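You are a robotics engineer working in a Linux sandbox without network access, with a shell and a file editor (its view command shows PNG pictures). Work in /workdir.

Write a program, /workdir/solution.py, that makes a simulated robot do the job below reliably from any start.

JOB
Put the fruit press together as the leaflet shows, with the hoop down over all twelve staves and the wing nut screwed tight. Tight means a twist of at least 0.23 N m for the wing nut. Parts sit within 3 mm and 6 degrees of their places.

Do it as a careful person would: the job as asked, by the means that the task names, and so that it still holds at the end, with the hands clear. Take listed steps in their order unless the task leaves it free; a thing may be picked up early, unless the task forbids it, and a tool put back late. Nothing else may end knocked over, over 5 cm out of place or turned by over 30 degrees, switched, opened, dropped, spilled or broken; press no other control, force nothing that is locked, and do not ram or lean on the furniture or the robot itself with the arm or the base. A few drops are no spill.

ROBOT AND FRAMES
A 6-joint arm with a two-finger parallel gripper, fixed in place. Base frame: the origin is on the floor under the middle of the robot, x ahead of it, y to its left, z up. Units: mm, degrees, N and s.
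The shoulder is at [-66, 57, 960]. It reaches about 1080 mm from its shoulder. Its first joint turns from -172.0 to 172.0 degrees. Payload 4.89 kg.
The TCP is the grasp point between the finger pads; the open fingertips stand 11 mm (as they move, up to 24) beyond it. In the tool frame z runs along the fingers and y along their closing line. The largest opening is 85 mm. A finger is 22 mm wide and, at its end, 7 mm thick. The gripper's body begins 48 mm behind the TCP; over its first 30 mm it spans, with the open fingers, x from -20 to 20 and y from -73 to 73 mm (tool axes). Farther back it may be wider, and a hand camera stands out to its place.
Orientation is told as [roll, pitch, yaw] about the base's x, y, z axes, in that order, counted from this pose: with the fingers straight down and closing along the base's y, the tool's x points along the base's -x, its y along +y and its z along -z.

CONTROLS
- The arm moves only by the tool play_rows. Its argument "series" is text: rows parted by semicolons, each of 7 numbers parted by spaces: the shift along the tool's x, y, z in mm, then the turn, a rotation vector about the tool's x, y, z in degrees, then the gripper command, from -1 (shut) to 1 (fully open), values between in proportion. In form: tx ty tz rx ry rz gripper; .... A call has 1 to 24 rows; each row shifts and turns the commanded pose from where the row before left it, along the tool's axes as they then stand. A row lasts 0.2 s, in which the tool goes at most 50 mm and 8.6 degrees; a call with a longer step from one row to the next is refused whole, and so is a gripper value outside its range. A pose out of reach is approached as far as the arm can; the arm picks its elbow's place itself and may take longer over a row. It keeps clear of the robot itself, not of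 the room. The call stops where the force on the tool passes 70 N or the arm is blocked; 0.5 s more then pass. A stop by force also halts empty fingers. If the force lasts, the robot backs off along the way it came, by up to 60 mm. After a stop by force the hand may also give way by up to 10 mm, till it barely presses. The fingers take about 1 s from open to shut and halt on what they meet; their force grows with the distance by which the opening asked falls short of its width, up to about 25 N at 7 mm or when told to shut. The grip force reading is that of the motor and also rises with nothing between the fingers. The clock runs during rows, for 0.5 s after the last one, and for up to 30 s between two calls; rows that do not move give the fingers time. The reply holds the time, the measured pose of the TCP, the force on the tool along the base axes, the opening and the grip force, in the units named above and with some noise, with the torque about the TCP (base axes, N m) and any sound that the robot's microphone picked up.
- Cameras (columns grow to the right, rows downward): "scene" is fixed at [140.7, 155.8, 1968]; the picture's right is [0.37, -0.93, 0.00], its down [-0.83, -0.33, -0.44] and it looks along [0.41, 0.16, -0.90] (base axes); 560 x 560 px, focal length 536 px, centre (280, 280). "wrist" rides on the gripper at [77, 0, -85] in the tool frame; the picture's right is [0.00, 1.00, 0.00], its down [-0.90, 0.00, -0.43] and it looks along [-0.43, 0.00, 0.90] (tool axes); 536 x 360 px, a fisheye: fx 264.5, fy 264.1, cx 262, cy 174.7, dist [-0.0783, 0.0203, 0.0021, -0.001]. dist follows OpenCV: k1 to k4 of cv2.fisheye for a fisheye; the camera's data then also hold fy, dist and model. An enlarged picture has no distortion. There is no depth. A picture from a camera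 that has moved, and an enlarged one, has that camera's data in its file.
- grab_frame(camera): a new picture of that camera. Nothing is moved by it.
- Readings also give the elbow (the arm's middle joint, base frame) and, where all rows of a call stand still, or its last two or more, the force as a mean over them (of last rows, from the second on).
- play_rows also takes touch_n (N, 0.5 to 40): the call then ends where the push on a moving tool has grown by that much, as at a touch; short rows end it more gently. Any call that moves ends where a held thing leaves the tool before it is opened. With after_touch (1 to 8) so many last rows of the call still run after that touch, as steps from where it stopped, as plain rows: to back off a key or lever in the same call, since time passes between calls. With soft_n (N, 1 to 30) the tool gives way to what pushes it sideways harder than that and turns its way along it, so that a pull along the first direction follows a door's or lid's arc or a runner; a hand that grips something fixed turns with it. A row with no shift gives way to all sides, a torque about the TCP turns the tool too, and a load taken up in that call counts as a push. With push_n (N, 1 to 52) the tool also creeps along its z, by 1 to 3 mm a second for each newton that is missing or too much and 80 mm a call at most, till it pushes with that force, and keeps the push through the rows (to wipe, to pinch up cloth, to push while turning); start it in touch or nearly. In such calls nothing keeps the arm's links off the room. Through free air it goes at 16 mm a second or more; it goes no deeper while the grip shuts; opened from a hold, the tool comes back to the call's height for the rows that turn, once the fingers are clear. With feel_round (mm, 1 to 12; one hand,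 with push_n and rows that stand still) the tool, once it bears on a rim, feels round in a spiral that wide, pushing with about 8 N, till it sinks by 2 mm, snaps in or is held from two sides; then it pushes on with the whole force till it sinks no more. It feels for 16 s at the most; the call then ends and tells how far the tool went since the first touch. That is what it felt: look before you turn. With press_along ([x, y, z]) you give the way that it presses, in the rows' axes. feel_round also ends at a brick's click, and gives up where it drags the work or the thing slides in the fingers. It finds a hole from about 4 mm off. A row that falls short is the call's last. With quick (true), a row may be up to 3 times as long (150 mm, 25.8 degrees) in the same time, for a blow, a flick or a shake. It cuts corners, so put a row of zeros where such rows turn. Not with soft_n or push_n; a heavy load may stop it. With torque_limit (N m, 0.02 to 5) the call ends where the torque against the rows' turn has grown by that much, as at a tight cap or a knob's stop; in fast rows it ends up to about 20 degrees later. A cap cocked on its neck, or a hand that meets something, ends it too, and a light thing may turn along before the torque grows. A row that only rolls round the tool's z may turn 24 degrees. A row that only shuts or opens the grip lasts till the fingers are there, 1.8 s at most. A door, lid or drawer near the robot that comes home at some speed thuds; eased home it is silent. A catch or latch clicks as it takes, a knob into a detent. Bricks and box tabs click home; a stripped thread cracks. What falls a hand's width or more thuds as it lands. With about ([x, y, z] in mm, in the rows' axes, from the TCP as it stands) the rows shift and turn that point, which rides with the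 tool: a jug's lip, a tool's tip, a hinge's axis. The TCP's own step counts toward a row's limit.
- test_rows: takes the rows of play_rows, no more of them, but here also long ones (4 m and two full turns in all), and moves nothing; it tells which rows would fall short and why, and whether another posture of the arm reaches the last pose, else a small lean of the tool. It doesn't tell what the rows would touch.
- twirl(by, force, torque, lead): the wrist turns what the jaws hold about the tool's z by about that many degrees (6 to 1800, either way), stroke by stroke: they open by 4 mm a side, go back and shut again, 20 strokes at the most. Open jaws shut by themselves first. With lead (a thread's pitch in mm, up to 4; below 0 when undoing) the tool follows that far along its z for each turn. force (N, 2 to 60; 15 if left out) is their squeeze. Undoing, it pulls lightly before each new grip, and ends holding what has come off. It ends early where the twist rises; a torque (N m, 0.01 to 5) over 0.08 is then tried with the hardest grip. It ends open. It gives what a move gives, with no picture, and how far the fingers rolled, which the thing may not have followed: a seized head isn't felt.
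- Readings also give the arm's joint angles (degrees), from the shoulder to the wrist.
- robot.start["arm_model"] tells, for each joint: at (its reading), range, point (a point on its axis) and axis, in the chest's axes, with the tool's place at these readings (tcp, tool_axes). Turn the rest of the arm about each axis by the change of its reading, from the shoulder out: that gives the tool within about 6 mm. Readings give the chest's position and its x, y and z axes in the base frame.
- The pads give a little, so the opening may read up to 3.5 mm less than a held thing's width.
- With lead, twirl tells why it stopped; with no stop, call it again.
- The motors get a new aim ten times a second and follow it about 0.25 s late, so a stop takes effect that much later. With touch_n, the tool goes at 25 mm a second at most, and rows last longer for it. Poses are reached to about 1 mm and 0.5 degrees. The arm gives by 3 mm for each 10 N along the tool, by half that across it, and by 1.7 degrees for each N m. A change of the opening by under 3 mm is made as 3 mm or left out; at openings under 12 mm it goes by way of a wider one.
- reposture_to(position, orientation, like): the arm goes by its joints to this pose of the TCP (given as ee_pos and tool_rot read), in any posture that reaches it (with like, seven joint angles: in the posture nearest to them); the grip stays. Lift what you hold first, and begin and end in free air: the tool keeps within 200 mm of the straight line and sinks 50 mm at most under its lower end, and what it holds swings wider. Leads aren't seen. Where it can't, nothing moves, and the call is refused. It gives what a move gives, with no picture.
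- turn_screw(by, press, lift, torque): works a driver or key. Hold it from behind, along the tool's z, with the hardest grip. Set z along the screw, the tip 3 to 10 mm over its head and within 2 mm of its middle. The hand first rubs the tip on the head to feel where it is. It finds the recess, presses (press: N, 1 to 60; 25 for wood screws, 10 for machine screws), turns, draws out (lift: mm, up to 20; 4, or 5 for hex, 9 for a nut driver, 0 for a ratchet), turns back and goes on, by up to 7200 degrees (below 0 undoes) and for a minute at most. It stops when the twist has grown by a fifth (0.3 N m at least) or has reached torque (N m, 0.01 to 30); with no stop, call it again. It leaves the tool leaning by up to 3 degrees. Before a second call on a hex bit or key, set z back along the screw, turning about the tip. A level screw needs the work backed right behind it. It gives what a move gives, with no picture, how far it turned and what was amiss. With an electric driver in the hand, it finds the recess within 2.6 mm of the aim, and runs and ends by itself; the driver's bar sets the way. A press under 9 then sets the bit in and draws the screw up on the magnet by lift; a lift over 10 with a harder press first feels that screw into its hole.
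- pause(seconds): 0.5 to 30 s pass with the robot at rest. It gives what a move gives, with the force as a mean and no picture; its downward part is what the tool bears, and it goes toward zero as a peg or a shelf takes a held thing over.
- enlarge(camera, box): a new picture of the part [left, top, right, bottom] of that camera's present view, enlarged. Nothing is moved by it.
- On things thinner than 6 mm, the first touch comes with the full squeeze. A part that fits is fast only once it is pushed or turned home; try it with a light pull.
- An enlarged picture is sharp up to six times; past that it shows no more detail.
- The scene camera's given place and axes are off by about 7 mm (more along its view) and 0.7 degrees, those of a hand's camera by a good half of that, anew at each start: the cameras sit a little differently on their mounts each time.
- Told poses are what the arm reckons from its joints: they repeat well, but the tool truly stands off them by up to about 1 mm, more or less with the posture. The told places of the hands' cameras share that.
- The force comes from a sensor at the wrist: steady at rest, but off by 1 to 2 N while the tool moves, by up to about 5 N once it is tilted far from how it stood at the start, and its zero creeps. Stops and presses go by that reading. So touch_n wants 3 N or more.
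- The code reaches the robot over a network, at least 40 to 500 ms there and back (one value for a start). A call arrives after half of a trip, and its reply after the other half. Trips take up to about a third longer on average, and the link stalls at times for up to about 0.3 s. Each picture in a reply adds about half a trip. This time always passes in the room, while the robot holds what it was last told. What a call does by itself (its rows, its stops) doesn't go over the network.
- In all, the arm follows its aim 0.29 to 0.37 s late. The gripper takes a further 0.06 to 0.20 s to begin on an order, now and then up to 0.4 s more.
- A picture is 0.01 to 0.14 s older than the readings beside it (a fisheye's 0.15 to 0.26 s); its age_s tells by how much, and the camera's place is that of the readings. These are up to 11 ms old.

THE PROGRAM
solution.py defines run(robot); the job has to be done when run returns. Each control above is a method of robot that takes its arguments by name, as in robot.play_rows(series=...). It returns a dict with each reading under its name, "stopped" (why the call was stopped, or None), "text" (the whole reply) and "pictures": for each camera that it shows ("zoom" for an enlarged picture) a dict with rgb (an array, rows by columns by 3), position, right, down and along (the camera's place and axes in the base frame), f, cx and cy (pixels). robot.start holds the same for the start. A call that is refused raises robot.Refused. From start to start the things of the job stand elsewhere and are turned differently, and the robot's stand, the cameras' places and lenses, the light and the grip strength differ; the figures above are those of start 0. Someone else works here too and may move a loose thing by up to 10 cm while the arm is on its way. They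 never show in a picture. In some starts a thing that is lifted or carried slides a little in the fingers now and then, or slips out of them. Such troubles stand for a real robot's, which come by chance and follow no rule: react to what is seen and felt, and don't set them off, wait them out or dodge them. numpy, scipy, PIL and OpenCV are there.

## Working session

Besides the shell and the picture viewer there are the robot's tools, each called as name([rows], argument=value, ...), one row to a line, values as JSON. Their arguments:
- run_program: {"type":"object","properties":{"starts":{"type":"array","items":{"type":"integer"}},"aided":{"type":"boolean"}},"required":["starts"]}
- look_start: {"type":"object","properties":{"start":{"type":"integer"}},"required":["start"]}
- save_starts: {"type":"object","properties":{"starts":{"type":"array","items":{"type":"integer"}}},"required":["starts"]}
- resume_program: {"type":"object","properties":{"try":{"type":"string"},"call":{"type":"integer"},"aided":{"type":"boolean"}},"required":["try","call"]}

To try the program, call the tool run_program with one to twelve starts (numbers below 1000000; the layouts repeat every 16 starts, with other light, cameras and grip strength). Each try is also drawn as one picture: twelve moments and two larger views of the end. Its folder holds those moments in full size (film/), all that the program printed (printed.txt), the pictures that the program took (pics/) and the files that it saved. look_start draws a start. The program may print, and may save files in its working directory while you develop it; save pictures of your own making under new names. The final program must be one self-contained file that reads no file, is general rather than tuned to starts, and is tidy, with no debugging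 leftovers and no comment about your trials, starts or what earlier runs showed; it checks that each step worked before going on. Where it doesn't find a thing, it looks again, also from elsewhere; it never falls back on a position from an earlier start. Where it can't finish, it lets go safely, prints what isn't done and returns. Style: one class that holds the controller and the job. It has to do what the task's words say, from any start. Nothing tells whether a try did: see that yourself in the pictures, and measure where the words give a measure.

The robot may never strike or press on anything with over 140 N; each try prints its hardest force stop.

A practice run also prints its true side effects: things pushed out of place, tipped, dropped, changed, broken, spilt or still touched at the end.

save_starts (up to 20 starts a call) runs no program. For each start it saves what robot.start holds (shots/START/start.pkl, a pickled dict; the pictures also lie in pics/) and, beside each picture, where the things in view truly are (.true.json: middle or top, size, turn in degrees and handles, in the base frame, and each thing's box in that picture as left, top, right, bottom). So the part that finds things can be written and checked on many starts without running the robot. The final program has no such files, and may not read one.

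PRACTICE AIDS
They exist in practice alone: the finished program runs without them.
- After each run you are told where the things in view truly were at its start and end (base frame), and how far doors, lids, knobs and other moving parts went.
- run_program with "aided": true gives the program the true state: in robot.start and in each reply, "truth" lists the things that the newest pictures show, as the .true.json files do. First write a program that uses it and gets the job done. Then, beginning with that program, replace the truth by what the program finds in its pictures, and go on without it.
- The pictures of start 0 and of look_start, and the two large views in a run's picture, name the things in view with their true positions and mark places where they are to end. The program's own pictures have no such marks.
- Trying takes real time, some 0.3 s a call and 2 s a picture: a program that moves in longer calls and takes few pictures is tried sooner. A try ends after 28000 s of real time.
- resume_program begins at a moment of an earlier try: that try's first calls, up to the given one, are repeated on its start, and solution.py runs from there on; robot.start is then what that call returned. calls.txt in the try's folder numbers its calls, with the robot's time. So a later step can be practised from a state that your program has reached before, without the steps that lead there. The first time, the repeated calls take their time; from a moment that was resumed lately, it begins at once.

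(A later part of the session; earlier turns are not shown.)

```bash
cd /workdir && wc -l src/*.py && cat src/a_vision.py
```

```text
  517 src/a_vision.py
  794 src/b_robot.py
  117 src/dev.py
 1428 total
"""Puts the fruit press together in the leaflet's order.

Every part is found by fitting its outline to pictures of the hand camera, which is first
calibrated on the pan. A part is measured again in the fingers before it is set in, and is
lowered by touch. The hand leans, so that the tall spindle passes beside its palm.

Lengths are in mm and angles in degrees. Poses are 4 x 4 matrices; a part's frame lies in the
middle of its underside, with z along its axis.
"""
from contextlib import suppress
from functools import lru_cache
from itertools import combinations, islice, product
from types import SimpleNamespace

import cv2
import numpy as np
from scipy.ndimage import maximum_filter
from scipy.spatial.transform import Rotation

# ---------------------------------------------------------------------------------- shapes

PAN_FLOOR, SOCKET_TOP, SPINDLE_TOP = 42.0, 62.0, 216.5
SOCKET_RADIUS = 62.0
BOARD = 10.0
STAVE = (-12.6, 12.6, -4.6, 4.6, 0.4, 104.6)
STAVE_MIDDLE = np.array([0, 0, 52.5])
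RACK_BOARD = [(-149, 149, -159, 99, -BOARD, 0)]
RACK_RAILS = [(x + side - 2.6, x + side + 2.6, -74, 74, 0, 18) for x in (-90, -30, 30, 90) for side in (-8, 8)]


def shape(height, radius, solids, circles=(), sides=(), lines=()):
    """A part's model. Solids are rings (r0, r1, z0, z1) or boxes (x0, x1, y0, y1, z0, z1); its
    outline is made of circles (r, z), cylinder sides (r, z0, z1) and groups of straight lines."""
    return SimpleNamespace(height=height, radius=radius, solids=solids, circles=circles,
                           sides=sides, lines=lines)


def at_each_socket(*lines):
    """Lines given for one socket, repeated for all twelve."""
    return [Rotation.from_euler("z", angle, degrees=True).apply(line)
            for angle in range(0, 360, 30) for line in lines]


def mirrored(*ends):
    """A line and its mirror images in the part's two upright planes of symmetry."""
    return list({tuple(sorted((i * x, j * y, z) for x, y, z in ends)) for i in (-1, 1) for j in (-1, 1)})


SHAPES = {
    "pan": shape(
        SPINDLE_TOP, 102,
        [(0, 101, 28, PAN_FLOOR), (98.2, 101.4, 28, 55), (54.8, 55.8, 28, 61), (69.5, 71, 28, 61.4), (0, 5.5, 28, 216.1)],
        circles=[(101.8, 55.8), (97.7, 55.8), (4, SPINDLE_TOP)], sides=[(5.7, 150, 208)],
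        lines=[at_each_socket([(r, -12, z), (r, 12, z)])
               for r, z in ((53.5, 62), (56.6, 60.4), (67.4, 60.4), (71.4, 62))]
        + [at_each_socket(*[[(58, y, 60.4), (66, y, 60.4)] for y in (-13.4, 13.4)])]),
    "spout": shape(
        48, 128, [(100, 128, -5, 5, 37, 47)],
        lines=[[[(104, y, 42), (126, y, 42)]] for y in (-6, 6)] + [[[(128, -5, 45), (128, 5, 45)]]]),
    "strainer": shape(
        19, 51, [(7, 51, 0, 3), (7, 12, 0, 19)],
        circles=[(51, 3), (12, 19), (7.7, 19)], sides=[(12, 5, 17)]),
    "ram": shape(
        90, 50, [(7, 50, 0, 18.3), (7, 21, 0, 90)],
        circles=[(50, 18.3), (21, 90), (8.7, 90), (6.6, 88)], sides=[(21, 25, 85)]),
    "stave": shape(
        105, 14, [STAVE],
        lines=[mirrored((-12.7, 4.7, z), (12.7, 4.7, z)) + mirrored((12.7, -4.7, z), (12.7, 4.7, z))
               for z in (104.7, 0.3)] + [mirrored((12.8, 4.9, 22), (12.8, 4.9, 102))]),
    "held stave": shape(
        105, 14, [STAVE],
        lines=[mirrored((x, -3.6, z), (x, 3.6, z)) for x, z in ((11.8, 105), (13, 103.8), (12.8, 0.8))]
        + [mirrored((12.8, 4.9, z0), (12.8, 4.9, z1)) for z0, z1 in ((2, 14), (20, 80))]),
    "hoop": shape(
        28, 74, [(69.5, 74, 0, 27.4), (60, 74, 13, 15)],
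        circles=[(74, 28), (71.7, 28), (69.2, 25.5), (59.7, 15)]),
    "block": shape(
        18, 27, [(7.5, 27, 0, 18)],
        circles=[(27, 18), (8.7, 18), (6.7, 16)], sides=[(27, 3, 15)]),
    "washer": shape(
        10, 20, [(7.3, 20, 0, 10)],
        circles=[(20, 10), (8, 10), (6.8, 8.6)], sides=[(20, 2, 8)]),
    "nut": shape(
        32, 34, [(7, 14, 0, 22.5), *[(*x, -3.9, 3.9, *z) for x0, x1, z in (
            (14, 20, (8.5, 22.5)), (20, 25, (10.5, 27)), (25, 33.2, (13, 30.6))) for x in ((x0, x1), (-x1, -x0))]],
        circles=[(13.9, 22.5), (7.9, 22.5), (6.4, 21), (14.1, 0.3)], sides=[(14.1, 2, 20)],
        lines=[mirrored((15, 4.2, 23.5), (24.5, 4.2, 31)), mirrored((15, 4.2, 6.2), (32, 4.2, 12.2)),
               mirrored((33.4, 4.2, 14), (33.4, 4.2, 30)),
               mirrored((26, 4.2, 31), (33, 4.2, 31)) + mirrored((33.6, -3, 31), (33.6, 3, 31))]),
}


# -------------------------------------------------------------------------------- geometry

def turn(vector):
    return cv2.Rodrigues(np.radians(np.array(vector, float)))[0]


def turn_vector(rotation):
    return Rotation.from_matrix(rotation).as_rotvec(degrees=True)


def unit(vectors):
    return vectors / (np.linalg.norm(vectors, axis=-1, keepdims=True) + 1e-9)


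def frame(position=(0, 0, 0), rotation=np.eye(3)):
    pose = np.eye(4)
    pose[:3, :3], pose[:3, 3] = rotation, position
    return pose


def upright(position, yaw=0.0):
    return frame(position, turn([0, 0, yaw]))


def shifted(pose, by):
    return frame(by) @ pose


def nudged(pose, step):
    """The pose after a shift and a turn along its own axes."""
    return pose @ frame(step[:3], turn(step[3:]))


def inverse(pose):
    return frame(-pose[:3, :3].T @ pose[:3, 3], pose[:3, :3].T)


def carry(pose, points):
    return np.asarray(points, float) @ pose[:3, :3].T + pose[:3, 3]


def yaw_of(pose):
    return np.degrees(np.arctan2(-pose[0, 1], pose[1, 1]))


def lean_of(pose):
    return np.degrees(np.arccos(np.clip(pose[2, 2], -1, 1)))


def wrap(angle, period=360.0):
    return (angle + period / 2) % period - period / 2


def apart(a, b):
    """The level distance between two poses."""
    return np.linalg.norm(a[:2, 3] - b[:2, 3])


def distance(bodies, points):
    """The signed distance of each point from the nearest of the bodies, given as (pose, solids)."""
    nearest = np.full(points.shape[:-1], np.inf)
    for pose, solids in bodies:
        x, y, z = np.moveaxis(carry(inverse(pose), points), -1, 0)
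        for solid in solids:
            along = (np.hypot(x, y), z) if len(solid) == 4 else (x, y, z)
            bounds = [-np.inf, *solid[1:]] if len(solid) == 4 and solid[0] == 0 else solid
            gaps = np.array([np.maximum(low - v, v - high)
                             for v, low, high in zip(along, bounds[::2], bounds[1::2])])
            outside = np.sqrt((np.maximum(gaps, 0) ** 2).sum(0))
            nearest = np.minimum(nearest, outside + np.minimum(gaps.max(0), 0))
    return nearest


def skin(solids, spacing=8.0):
    """Points over the surfaces of the solids."""
    def steps(low, high):
        return np.linspace(low, high, int(np.ceil((high - low) / spacing)) + 1)

    points = []
    for solid in solids:
        if len(solid) == 4:
            angles = steps(0, 2 * np.pi * solid[1]) / solid[1]
            points += [(solid[1] * np.cos(a), solid[1] * np.sin(a), z)
                       for a in angles for z in steps(*solid[2:])]
        else:
            grid = np.stack(np.meshgrid(*map(steps, solid[::2], solid[1::2])), -1).reshape(-1, 3)
            points += list(grid[((grid == solid[::2]) | (grid == solid[1::2])).any(1)])
    return np.array(points)


# --------------------------------------------------------------------------------- pictures

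def make_view(picture, mount=None, blockers=()):
    """A picture with its camera's pose; mount corrects the told pose, blockers hide things."""
    told = frame(picture["position"], np.c_[picture["right"], picture["down"], picture["along"]])
    image = cv2.GaussianBlur(np.sqrt(picture["rgb"].astype(np.float32)) * 16, (0, 0), 0.8)
    return SimpleNamespace(
        rgb=picture["rgb"], image=image, field=edge_field(image), told=told, blockers=blockers,
        pose=told if mount is None else nudged(told, mount), f=picture["f"],
        centre=np.array([picture["cx"], picture["cy"]]), lens=picture.get("dist"))


def project(view, points, camera=None):
    local = carry(inverse(view.pose if camera is None else camera), points)
    flat = local[..., :2] / np.maximum(local[..., 2:], 1.0)
    if view.lens is not None:
        spread = np.linalg.norm(flat, axis=-1, keepdims=True) + 1e-9
        angle = np.arctan(spread)
        flat = flat / spread * angle * np.polyval([*view.lens[::-1], 1], angle ** 2)
    return flat * view.f + view.centre


def pixel_size(view, point):
    return np.linalg.norm(point - view.pose[:3, 3]) / view.f


def in_picture(view, pixels, margin=3):
    size = np.array(view.rgb.shape[1::-1])
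    return ((pixels > margin) & (pixels < size - 1 - margin)).all(-1)


def sample(image, pixels):
    grid = np.atleast_3d(pixels) if pixels.ndim == 3 else pixels[:, None]
    values = cv2.remap(image, grid.astype(np.float32), None, cv2.INTER_LINEAR,
                       borderMode=cv2.BORDER_REPLICATE)
    return values if pixels.ndim == 3 else values[:, 0]


def edge_field(image):
    """Per pixel, the doubled direction of the colour gradient, of length 0 (flat) to 1 (an edge)."""
    gx, gy = (cv2.Sobel(image, cv2.CV_32F, *order, scale=1 / 8) for order in ((1, 0), (0, 1)))
    field = np.dstack([(gx * gx - gy * gy).sum(2), 2 * (gx * gy).sum(2)])
    square = np.linalg.norm(field, axis=2, keepdims=True) + 1e-6
    return field / (square + max(2.0, 6 * float(np.median(square))))


def doubled(normals):
    return np.stack([normals[..., 0] ** 2 - normals[..., 1] ** 2,
                     2 * normals[..., 0] * normals[..., 1]], -1)


@lru_cache(maxsize=None)
def fixed_outline(kind):
    """Rows of point, direction and group number along a part's circles and lines."""
    rows = []
    for group, (r, z) in enumerate(SHAPES[kind].circles):
        for a in np.linspace(0, 2 * np.pi, int(20 + r), endpoint=False):
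            rows.append([r * np.cos(a), r * np.sin(a), z, -np.sin(a), np.cos(a), 0, group])
    for group, lines in enumerate(SHAPES[kind].lines, len(SHAPES[kind].circles)):
        for start, end in np.array(lines, float):
            length = np.linalg.norm(end - start)
            count = int(2.5 + length / 6) if kind == "pan" else int(3 + length / 5)
            rows += [[*(start + (end - start) * (i + 0.5) / count), *(end - start) / length, group]
                     for i in range(count)]
    return np.array(rows)


def outline(view, kind, pose, others=()):
    """The points, directions and groups of the part's outline that the view can see."""
    eye = carry(inverse(pose), view.pose[:3, 3])
    rows = [fixed_outline(kind)]
    for r, z0, z1 in SHAPES[kind].sides:
        if np.hypot(*eye[:2]) > 1.5 * r:
            for side in (-1, 1):
                a = np.arctan2(eye[1], eye[0]) + side * np.arccos(r / np.hypot(*eye[:2]))
                rows.append([[r * np.cos(a), r * np.sin(a), z, 0, 0, 1, rows[0][-1, 6] + 1]
                             for z in np.linspace(z0, z1, int(3 + (z1 - z0) / 5))])
    rows = np.vstack(rows)
    rows = rows[in_picture(view, project(view, carry(pose, rows[:, :3])))]
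    points = carry(pose, rows[:, :3])
    rays = view.pose[:3, 3] - points
    lengths = np.linalg.norm(rays, axis=1)
    near = np.cumsum(np.linspace(0.8, 7, 44))[:, None, None] * rays / lengths[:, None] + points
    seen = distance([(pose, SHAPES[kind].solids)], near).min(0, initial=1) > -0.05
    others = [body for body in others if apart(body[0], pose) < 260]
    seen &= distance(others, near).min(0, initial=9) > 1.0
    if view.blockers:
        far = np.minimum(np.linspace(40, 160, 25)[:, None], lengths) / lengths
        seen &= distance(view.blockers, view.pose[:3, 3] - far[..., None] * rays).min(0, initial=9) > 0.3
    return rows[seen, :3], rows[seen, 3:6], rows[seen, 6].astype(int)


def traced(view, pose, points, directions):
    """Where outline points lie in the picture, and the outline's normals there."""
    pixels = project(view, carry(pose, points))
    along = unit(project(view, carry(pose, points + 0.5 * directions)) - pixels)
    return pixels, np.stack([-along[..., 1], along[..., 0]], -1)


def nearest_edges(view, pixels, normals, reach):
    """For each pixel, the offset along its normal to the likeliest edge, and whether one is there."""
    offsets = np.arange(-np.ceil(reach) - 1.5, np.ceil(reach) + 1.6, 0.5)
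    along = np.c_[-normals[:, 1], normals[:, 0]]
    profile = sum(sample(view.image, (pixels + k * along)[:, None] + offsets[:, None] * normals[:, None])
                  for k in (-1.5, 0, 1.5)) / 3
    slope = np.linalg.norm(profile[:, 2:] - profile[:, :-2], axis=2)
    before, here, after = slope[:, :-2], slope[:, 1:-1], slope[:, 2:]
    offsets = offsets[2:-2]
    merit = np.where((here >= before) & (here > after) & (here > 2),
                     np.sqrt(here) * np.exp(-(offsets / reach) ** 2), 0)
    rows, best = np.arange(len(pixels)), merit.argmax(1)
    before, here, after = before[rows, best], here[rows, best], after[rows, best]
    fine = 0.25 * (before - after) / np.minimum(before - 2 * here + after, -1e-6)
    return offsets[best] + fine, merit[rows, best] > 0


def support(views, kind, pose, others=()):
    """How well the pictures show the part's outline at this pose: about 0 (not) to 1 (fully)."""
    values, groups = [], []
    for view in views:
        points, directions, group = outline(view, kind, pose, others)
        if len(points):
            pixels, normals = traced(view, pose, points, directions)
            offset, found = nearest_edges(view, pixels, normals, 1.5)
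            close = found * np.exp(-(offset / max(1.0, 0.6 / pixel_size(view, pose[:3, 3]))) ** 2)
            there = pixels + (found * offset)[:, None] * normals
            values.append(close * (sample(view.field, there) * doubled(normals)).sum(1))
            groups.append(group)
    if sum(map(len, values)) < 16:
        return 0.0
    values, groups = np.concatenate(values), np.concatenate(groups)
    weights = 1 / np.sqrt(np.bincount(groups)[groups])
    return float(np.average(values, weights=weights))


def fit(views, kind, pose, spread, others=(), start=np.zeros(6), pivot=np.zeros(3), mount=None,
        reaches=(2.0, 1.2, 0.7, 0.5)):
    """Draws the part's outline onto the pictures' edges, beginning one step (start) from the pose.
    spread is the doubt about the pose along and about its own axes, which go through the pivot.
    With mount, the camera's mount is fitted too, in place."""
    spread = np.r_[spread, [5, 5, 5, 0.5, 0.5, 0.5] if mount is not None else np.zeros(6)]
    free = np.flatnonzero(spread)
    state = np.r_[start, np.zeros(6) if mount is None else mount]

    def pose_at(state):
        return nudged(pose @ frame(pivot), state[:6]) @ frame(-pivot)

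    def pixels_at(view, points, state):
        camera = None if mount is None else nudged(view.told, state[6:])
        return project(view, carry(pose_at(state), points), camera)

    outlines = [outline(view, kind, pose_at(state), others) for view in views]
    for reach in reaches:
        slopes, misses = [np.zeros((0, len(free)))], [np.zeros(0)]
        for view, (points, directions, _) in zip(views, outlines):
            if len(points) < 6:
                continue
            pixels, normals = traced(view, pose_at(state), points, directions)
            pixel = pixel_size(view, carry(pose, points.mean(0)))
            offset, found = nearest_edges(view, pixels, normals, max(1.3, reach / pixel))
            moved = [((pixels_at(view, points, state + 0.01 * np.eye(12)[i]) - pixels) * normals).sum(1)
                     for i in free]
            slopes.append(np.array(moved).T[found] * pixel / 0.01)
            misses.append(offset[found] * pixel)
        slopes, misses, step = np.vstack(slopes), np.concatenate(misses), np.zeros(len(free))
        for scale in reach * np.array([1, 0.6, 0.4, 0.3, 0.3]):
            weighted = slopes.T / (1 + ((misses - slopes @ step) / scale) ** 2) / 0.5 ** 2
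            step = np.linalg.solve(weighted @ slopes + np.diag(spread[free] ** -2.0),
                                   weighted @ misses - state[free] / spread[free] ** 2)
        state[free] += step
        if mount is not None:
            mount[:] = state[6:]
            for view in views:
                view.pose = nudged(view.told, mount)
    return pose_at(state)


def refine(views, kind, pose, spread, others=(), pivot=np.zeros(3), tries=2):
    """The part's pose and its support, searched for within 2.5 spreads of the given pose."""
    spread = np.array(spread, float)
    lever = np.sqrt(((fixed_outline(kind)[:, None, :3] - pivot) ** 2 * (1 - np.eye(3))).sum(2).max(0))
    travel = 2.5 * spread * np.r_[1, 1, 1, np.radians(lever)]
    grain = next(g for g in np.arange(0.6, 9, 0.2) if np.prod(2 * (travel // g) + 1) < 5000)
    axes = [np.arange(-n, n + 1) * 2.5 * s / max(n, 1) for n, s in zip(travel // grain, spread)]
    steps = np.stack(np.meshgrid(*axes, indexing="ij"), -1).reshape(-1, 6)
    rotations = Rotation.from_rotvec(steps[:, 3:], degrees=True).as_matrix()
    scores = -0.004 * ((steps / np.maximum(spread, 1e-6)) ** 2).sum(1)
    for view in views:
        points, directions, groups = outline(view, kind, pose, others)
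        keep = slice(None, None, len(points) // 150 + 1)
        points, directions, groups = points[keep], directions[keep], groups[keep]
        if len(points) > 5:
            normals = traced(view, pose, points, directions)[1]
            moved = (points - pivot) @ rotations.transpose(0, 2, 1) + pivot + steps[:, None, :3]
            field = cv2.GaussianBlur(view.field, (0, 0), 0.4 * grain / pixel_size(view, pose[:3, 3]))
            meeting = (sample(field, project(view, carry(pose, moved))) * doubled(normals)).sum(2)
            scores += np.average(meeting, 1, 1 / np.sqrt(np.bincount(groups)[groups])) / len(views)
    scores = scores.reshape([len(axis) for axis in axes])
    peaks = np.flatnonzero(scores == maximum_filter(scores, 3))
    fits = [fit(views, kind, pose, spread, others, steps[i], pivot, reaches=(grain, 0.8, 0.6, 0.5))
            for i in peaks[np.argsort(-scores.flat[peaks])][:tries]]
    return max(((support(views, kind, found, others), found) for found in fits), key=lambda item: item[0])


def plan_view(view, centre, half, z, pixel):
    """The picture as seen from straight above on the level z; rows run along x, columns along y."""
    steps = np.arange(-half, half, pixel)
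    grid = np.stack(np.meshgrid(centre[0] + steps, centre[1] + steps, [z], indexing="ij"), -1)[:, :, 0]
    pixels = project(view, grid)
    coarse = pixel / pixel_size(view, [*centre[:2], z])
    image = cv2.GaussianBlur(view.image, (0, 0), 0.4 * coarse) if coarse > 1.5 else view.image
    return sample(image, pixels), in_picture(view, pixels), grid


def scan(view, kind, centre, half, levels, yaws=(0.0,), pixel=1.2, count=6):
    """The likeliest upright poses of a part on the given levels, as (score, pose), best first."""
    rows = fixed_outline(kind)
    rows = rows[(np.abs(rows[:, 5]) < 0.7) & (rows[:, 2] > 1) & (rows[:, 2] < 200)]
    heights = np.where(rows[:, 5] == 0, rows[:, 2], np.round(rows[:, 2] / 6) * 6)
    weights = 1 / np.sqrt(np.bincount(rows[:, 6].astype(int))[rows[:, 6].astype(int)])
    size = int(np.hypot(rows[:, 0], rows[:, 1]).max() / pixel) + 2
    found = []
    for level in levels:
        scores = np.zeros(len(yaws), object)
        for z in np.unique(heights):
            image, valid, grid = plan_view(view, centre, half + size * pixel, level + z, pixel)
            field = cv2.GaussianBlur(edge_field(image) * valid[..., None], (0, 0), 0.6)
            layer = heights == z
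            for i, yaw in enumerate(yaws):
                spots = np.rint(rows[layer, :3] @ turn([0, 0, yaw]).T / pixel).astype(int) + size
                normals = unit((rows[layer, 3:6] @ turn([0, 0, yaw]).T)[:, :2] * [1, -1])
                kernel = np.zeros((2 * size + 1, 2 * size + 1, 2), np.float32)
                np.add.at(kernel, (spots[:, 0], spots[:, 1]), doubled(normals) * weights[layer, None])
                scores[i] = scores[i] + cv2.matchTemplate(field, kernel, cv2.TM_CCORR)
        scores = np.array(list(scores)) / weights.sum()
        best = scores.max(0)
        for i, j in np.argwhere((best == maximum_filter(best, int(14 / pixel))) & (best > 0.15)):
            found.append((float(best[i, j]), upright([*grid[i + size, j + size, :2], level],
                                                     yaws[scores[:, i, j].argmax()])))
    return sorted(found, key=lambda item: -item[0])[:count]


# ---------------------------------------------------------------------- staves in any pose

def edge_rays(view):
    """The rays through both ends of each straight edge in the picture."""
    finder = cv2.createLineSegmentDetector(cv2.LSD_REFINE_STD, quant=0.7)
    ends = finder.detect(cv2.cvtColor(view.rgb, cv2.COLOR_RGB2GRAY))[0]
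    ends = np.zeros((0, 2, 2)) if ends is None else ends.reshape(-1, 2, 2)
    ends = ends[np.linalg.norm(ends[:, 0] - ends[:, 1], axis=1) > 22]
    return np.dstack([(ends - view.centre) / view.f, np.ones((len(ends), 2))]) @ view.pose[:3, :3].T


def agreement(view, points, directions):
    """How well the picture's edges run along these directions at these points."""
    pixels = project(view, points)
    along = unit(project(view, points + directions) - pixels)
    return -(sample(view.field, pixels) * doubled(along)).sum(-1) * in_picture(view, pixels)


def better_part(scores):
    """The mean over the views, counting the worst one only a little: it may show a hidden side."""
    return np.average(np.sort(scores, 0), 0, [0.2] + [1] * (len(scores) - 1))


def space_edges(views, low, high):
    """Pairs of point and direction: where straight edges of two views meet between these corners."""
    found = []
    for (a, rays_a), (b, rays_b) in combinations([(view.pose[:3, 3], edge_rays(view)) for view in views], 2):
        planes_a, planes_b = (unit(np.cross(rays[:, 0], rays[:, 1])) for rays in (rays_a, rays_b))
        i, j = np.nonzero(np.abs(planes_a @ planes_b.T) < 0.99)
        ends = np.hstack([eye + rays * (planes @ (other - eye))[:, None, None] / (rays @ planes[..., None] + 1e-9)
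                          for eye, other, rays, planes in ((a, b, rays_a[i], planes_b[j]),
                                                           (b, a, rays_b[j], planes_a[i]))])
        way = unit(ends[:, 1] - ends[:, 0])
        along = (ends * way[:, None]).sum(2)
        span = np.ptp(along, axis=1)
        shared = np.abs(along[:, ::2] - along[:, 1::2]).sum(1) - span
        good = ((ends > low) & (ends < high)).all((1, 2)) & (span < 130) & (shared > 15)
        found.append(np.stack([ends.mean(1), way], 1)[good])
    return np.vstack(found)


def long_edges(views, edges, count=150):
    """The middles and directions of those edges that all views bear out best over a stave's length."""
    points = edges[:, :1] + np.arange(-90, 91, 3.0)[:, None] * edges[:, 1:]
    scores = better_part([cv2.blur(agreement(view, points, edges[:, 1:]), (35, 1))[:, 17:-17] for view in views])
    middles, ways = points[np.arange(len(edges)), 17 + scores.argmax(1)], edges[:, 1]
    kept = []
    for i in np.argsort(-scores.max(1)):
        gaps = middles[kept] - middles[i]
        twins = (np.linalg.norm(gaps, axis=1) < 25) & (np.linalg.norm(np.cross(gaps, ways[i]), axis=1) < 3)
        if len(kept) < count and not (twins & (np.abs(ways[kept] @ ways[i]) > 0.998)).any():
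            kept.append(i)
    return zip(middles[kept], ways[kept])


def stave_along(views, middle, way):
    """The score and pose of the likeliest stave that has one of its long edges on this line."""
    rows, halves = fixed_outline("stave")[::2], np.array([12.6, 4.6, 52])
    points, groups = rows[:, :3] - STAVE_MIDDLE, rows[:, 6].astype(int)

    def score(view, rotations, middles):
        eyes = (view.pose[:3, 3] - middles)[:, None] @ rotations
        facing = ((np.abs(points) > halves) & (np.sign(points) * eyes > halves)).any(2)
        back = rotations.transpose(0, 2, 1)
        return np.average(agreement(view, points @ back + middles[:, None], rows[:, 3:6] @ back), 1,
                          (facing + 1e-9) / np.sqrt(np.bincount(groups)[groups]))

    along = Rotation.align_vectors([way], [[0, 0, 1]])[0].as_matrix()
    rotations = np.array([along @ turn([0, 0, roll]) for roll in range(0, 360, 8)] * 2)
    middles = middle + (rotations @ np.repeat([[12.8, 4.9, 0], [-12.8, 4.9, 0]], 45, 0)[..., None])[..., 0]
    best = np.argsort(-better_part([score(view, rotations, middles) for view in views]))[:4]
    slides = np.arange(-36, 37, 1.5)[:, None] * way
    rotations, middles = np.repeat(rotations[best], len(slides), 0), (middles[best, None] + slides).reshape(-1, 3)
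    scores = better_part([score(view, rotations, middles) for view in views])
    best = scores.argmax()
    return scores[best], frame(middles[best], rotations[best]) @ frame(-STAVE_MIDDLE)


def find_staves(views, low, high, others):
    """The supports and poses of staves that lie any way between these corners, best first."""
    def distinct(options, gap):
        kept = []
        for score, pose in sorted(options, key=lambda option: -option[0]):
            if all(np.linalg.norm((pose - other) @ [*STAVE_MIDDLE, 1]) > gap for _, other in kept):
                kept.append((score, pose))
        return kept

    edges = space_edges(views, low, high)
    edges = edges[distance(others, edges[:, 0]) > 2.5][:30000]
    guesses = [stave_along(views, *edge) for edge in long_edges(views, edges)] if len(edges) else []
    poses = [fit(views, "stave", pose, [2, 2, 2, 2, 2, 6], others, pivot=STAVE_MIDDLE)
             for _, pose in distinct(guesses, 3)[:30]]
    return distinct([(support(views, "stave", pose, others), pose) for pose in poses], 9)
```

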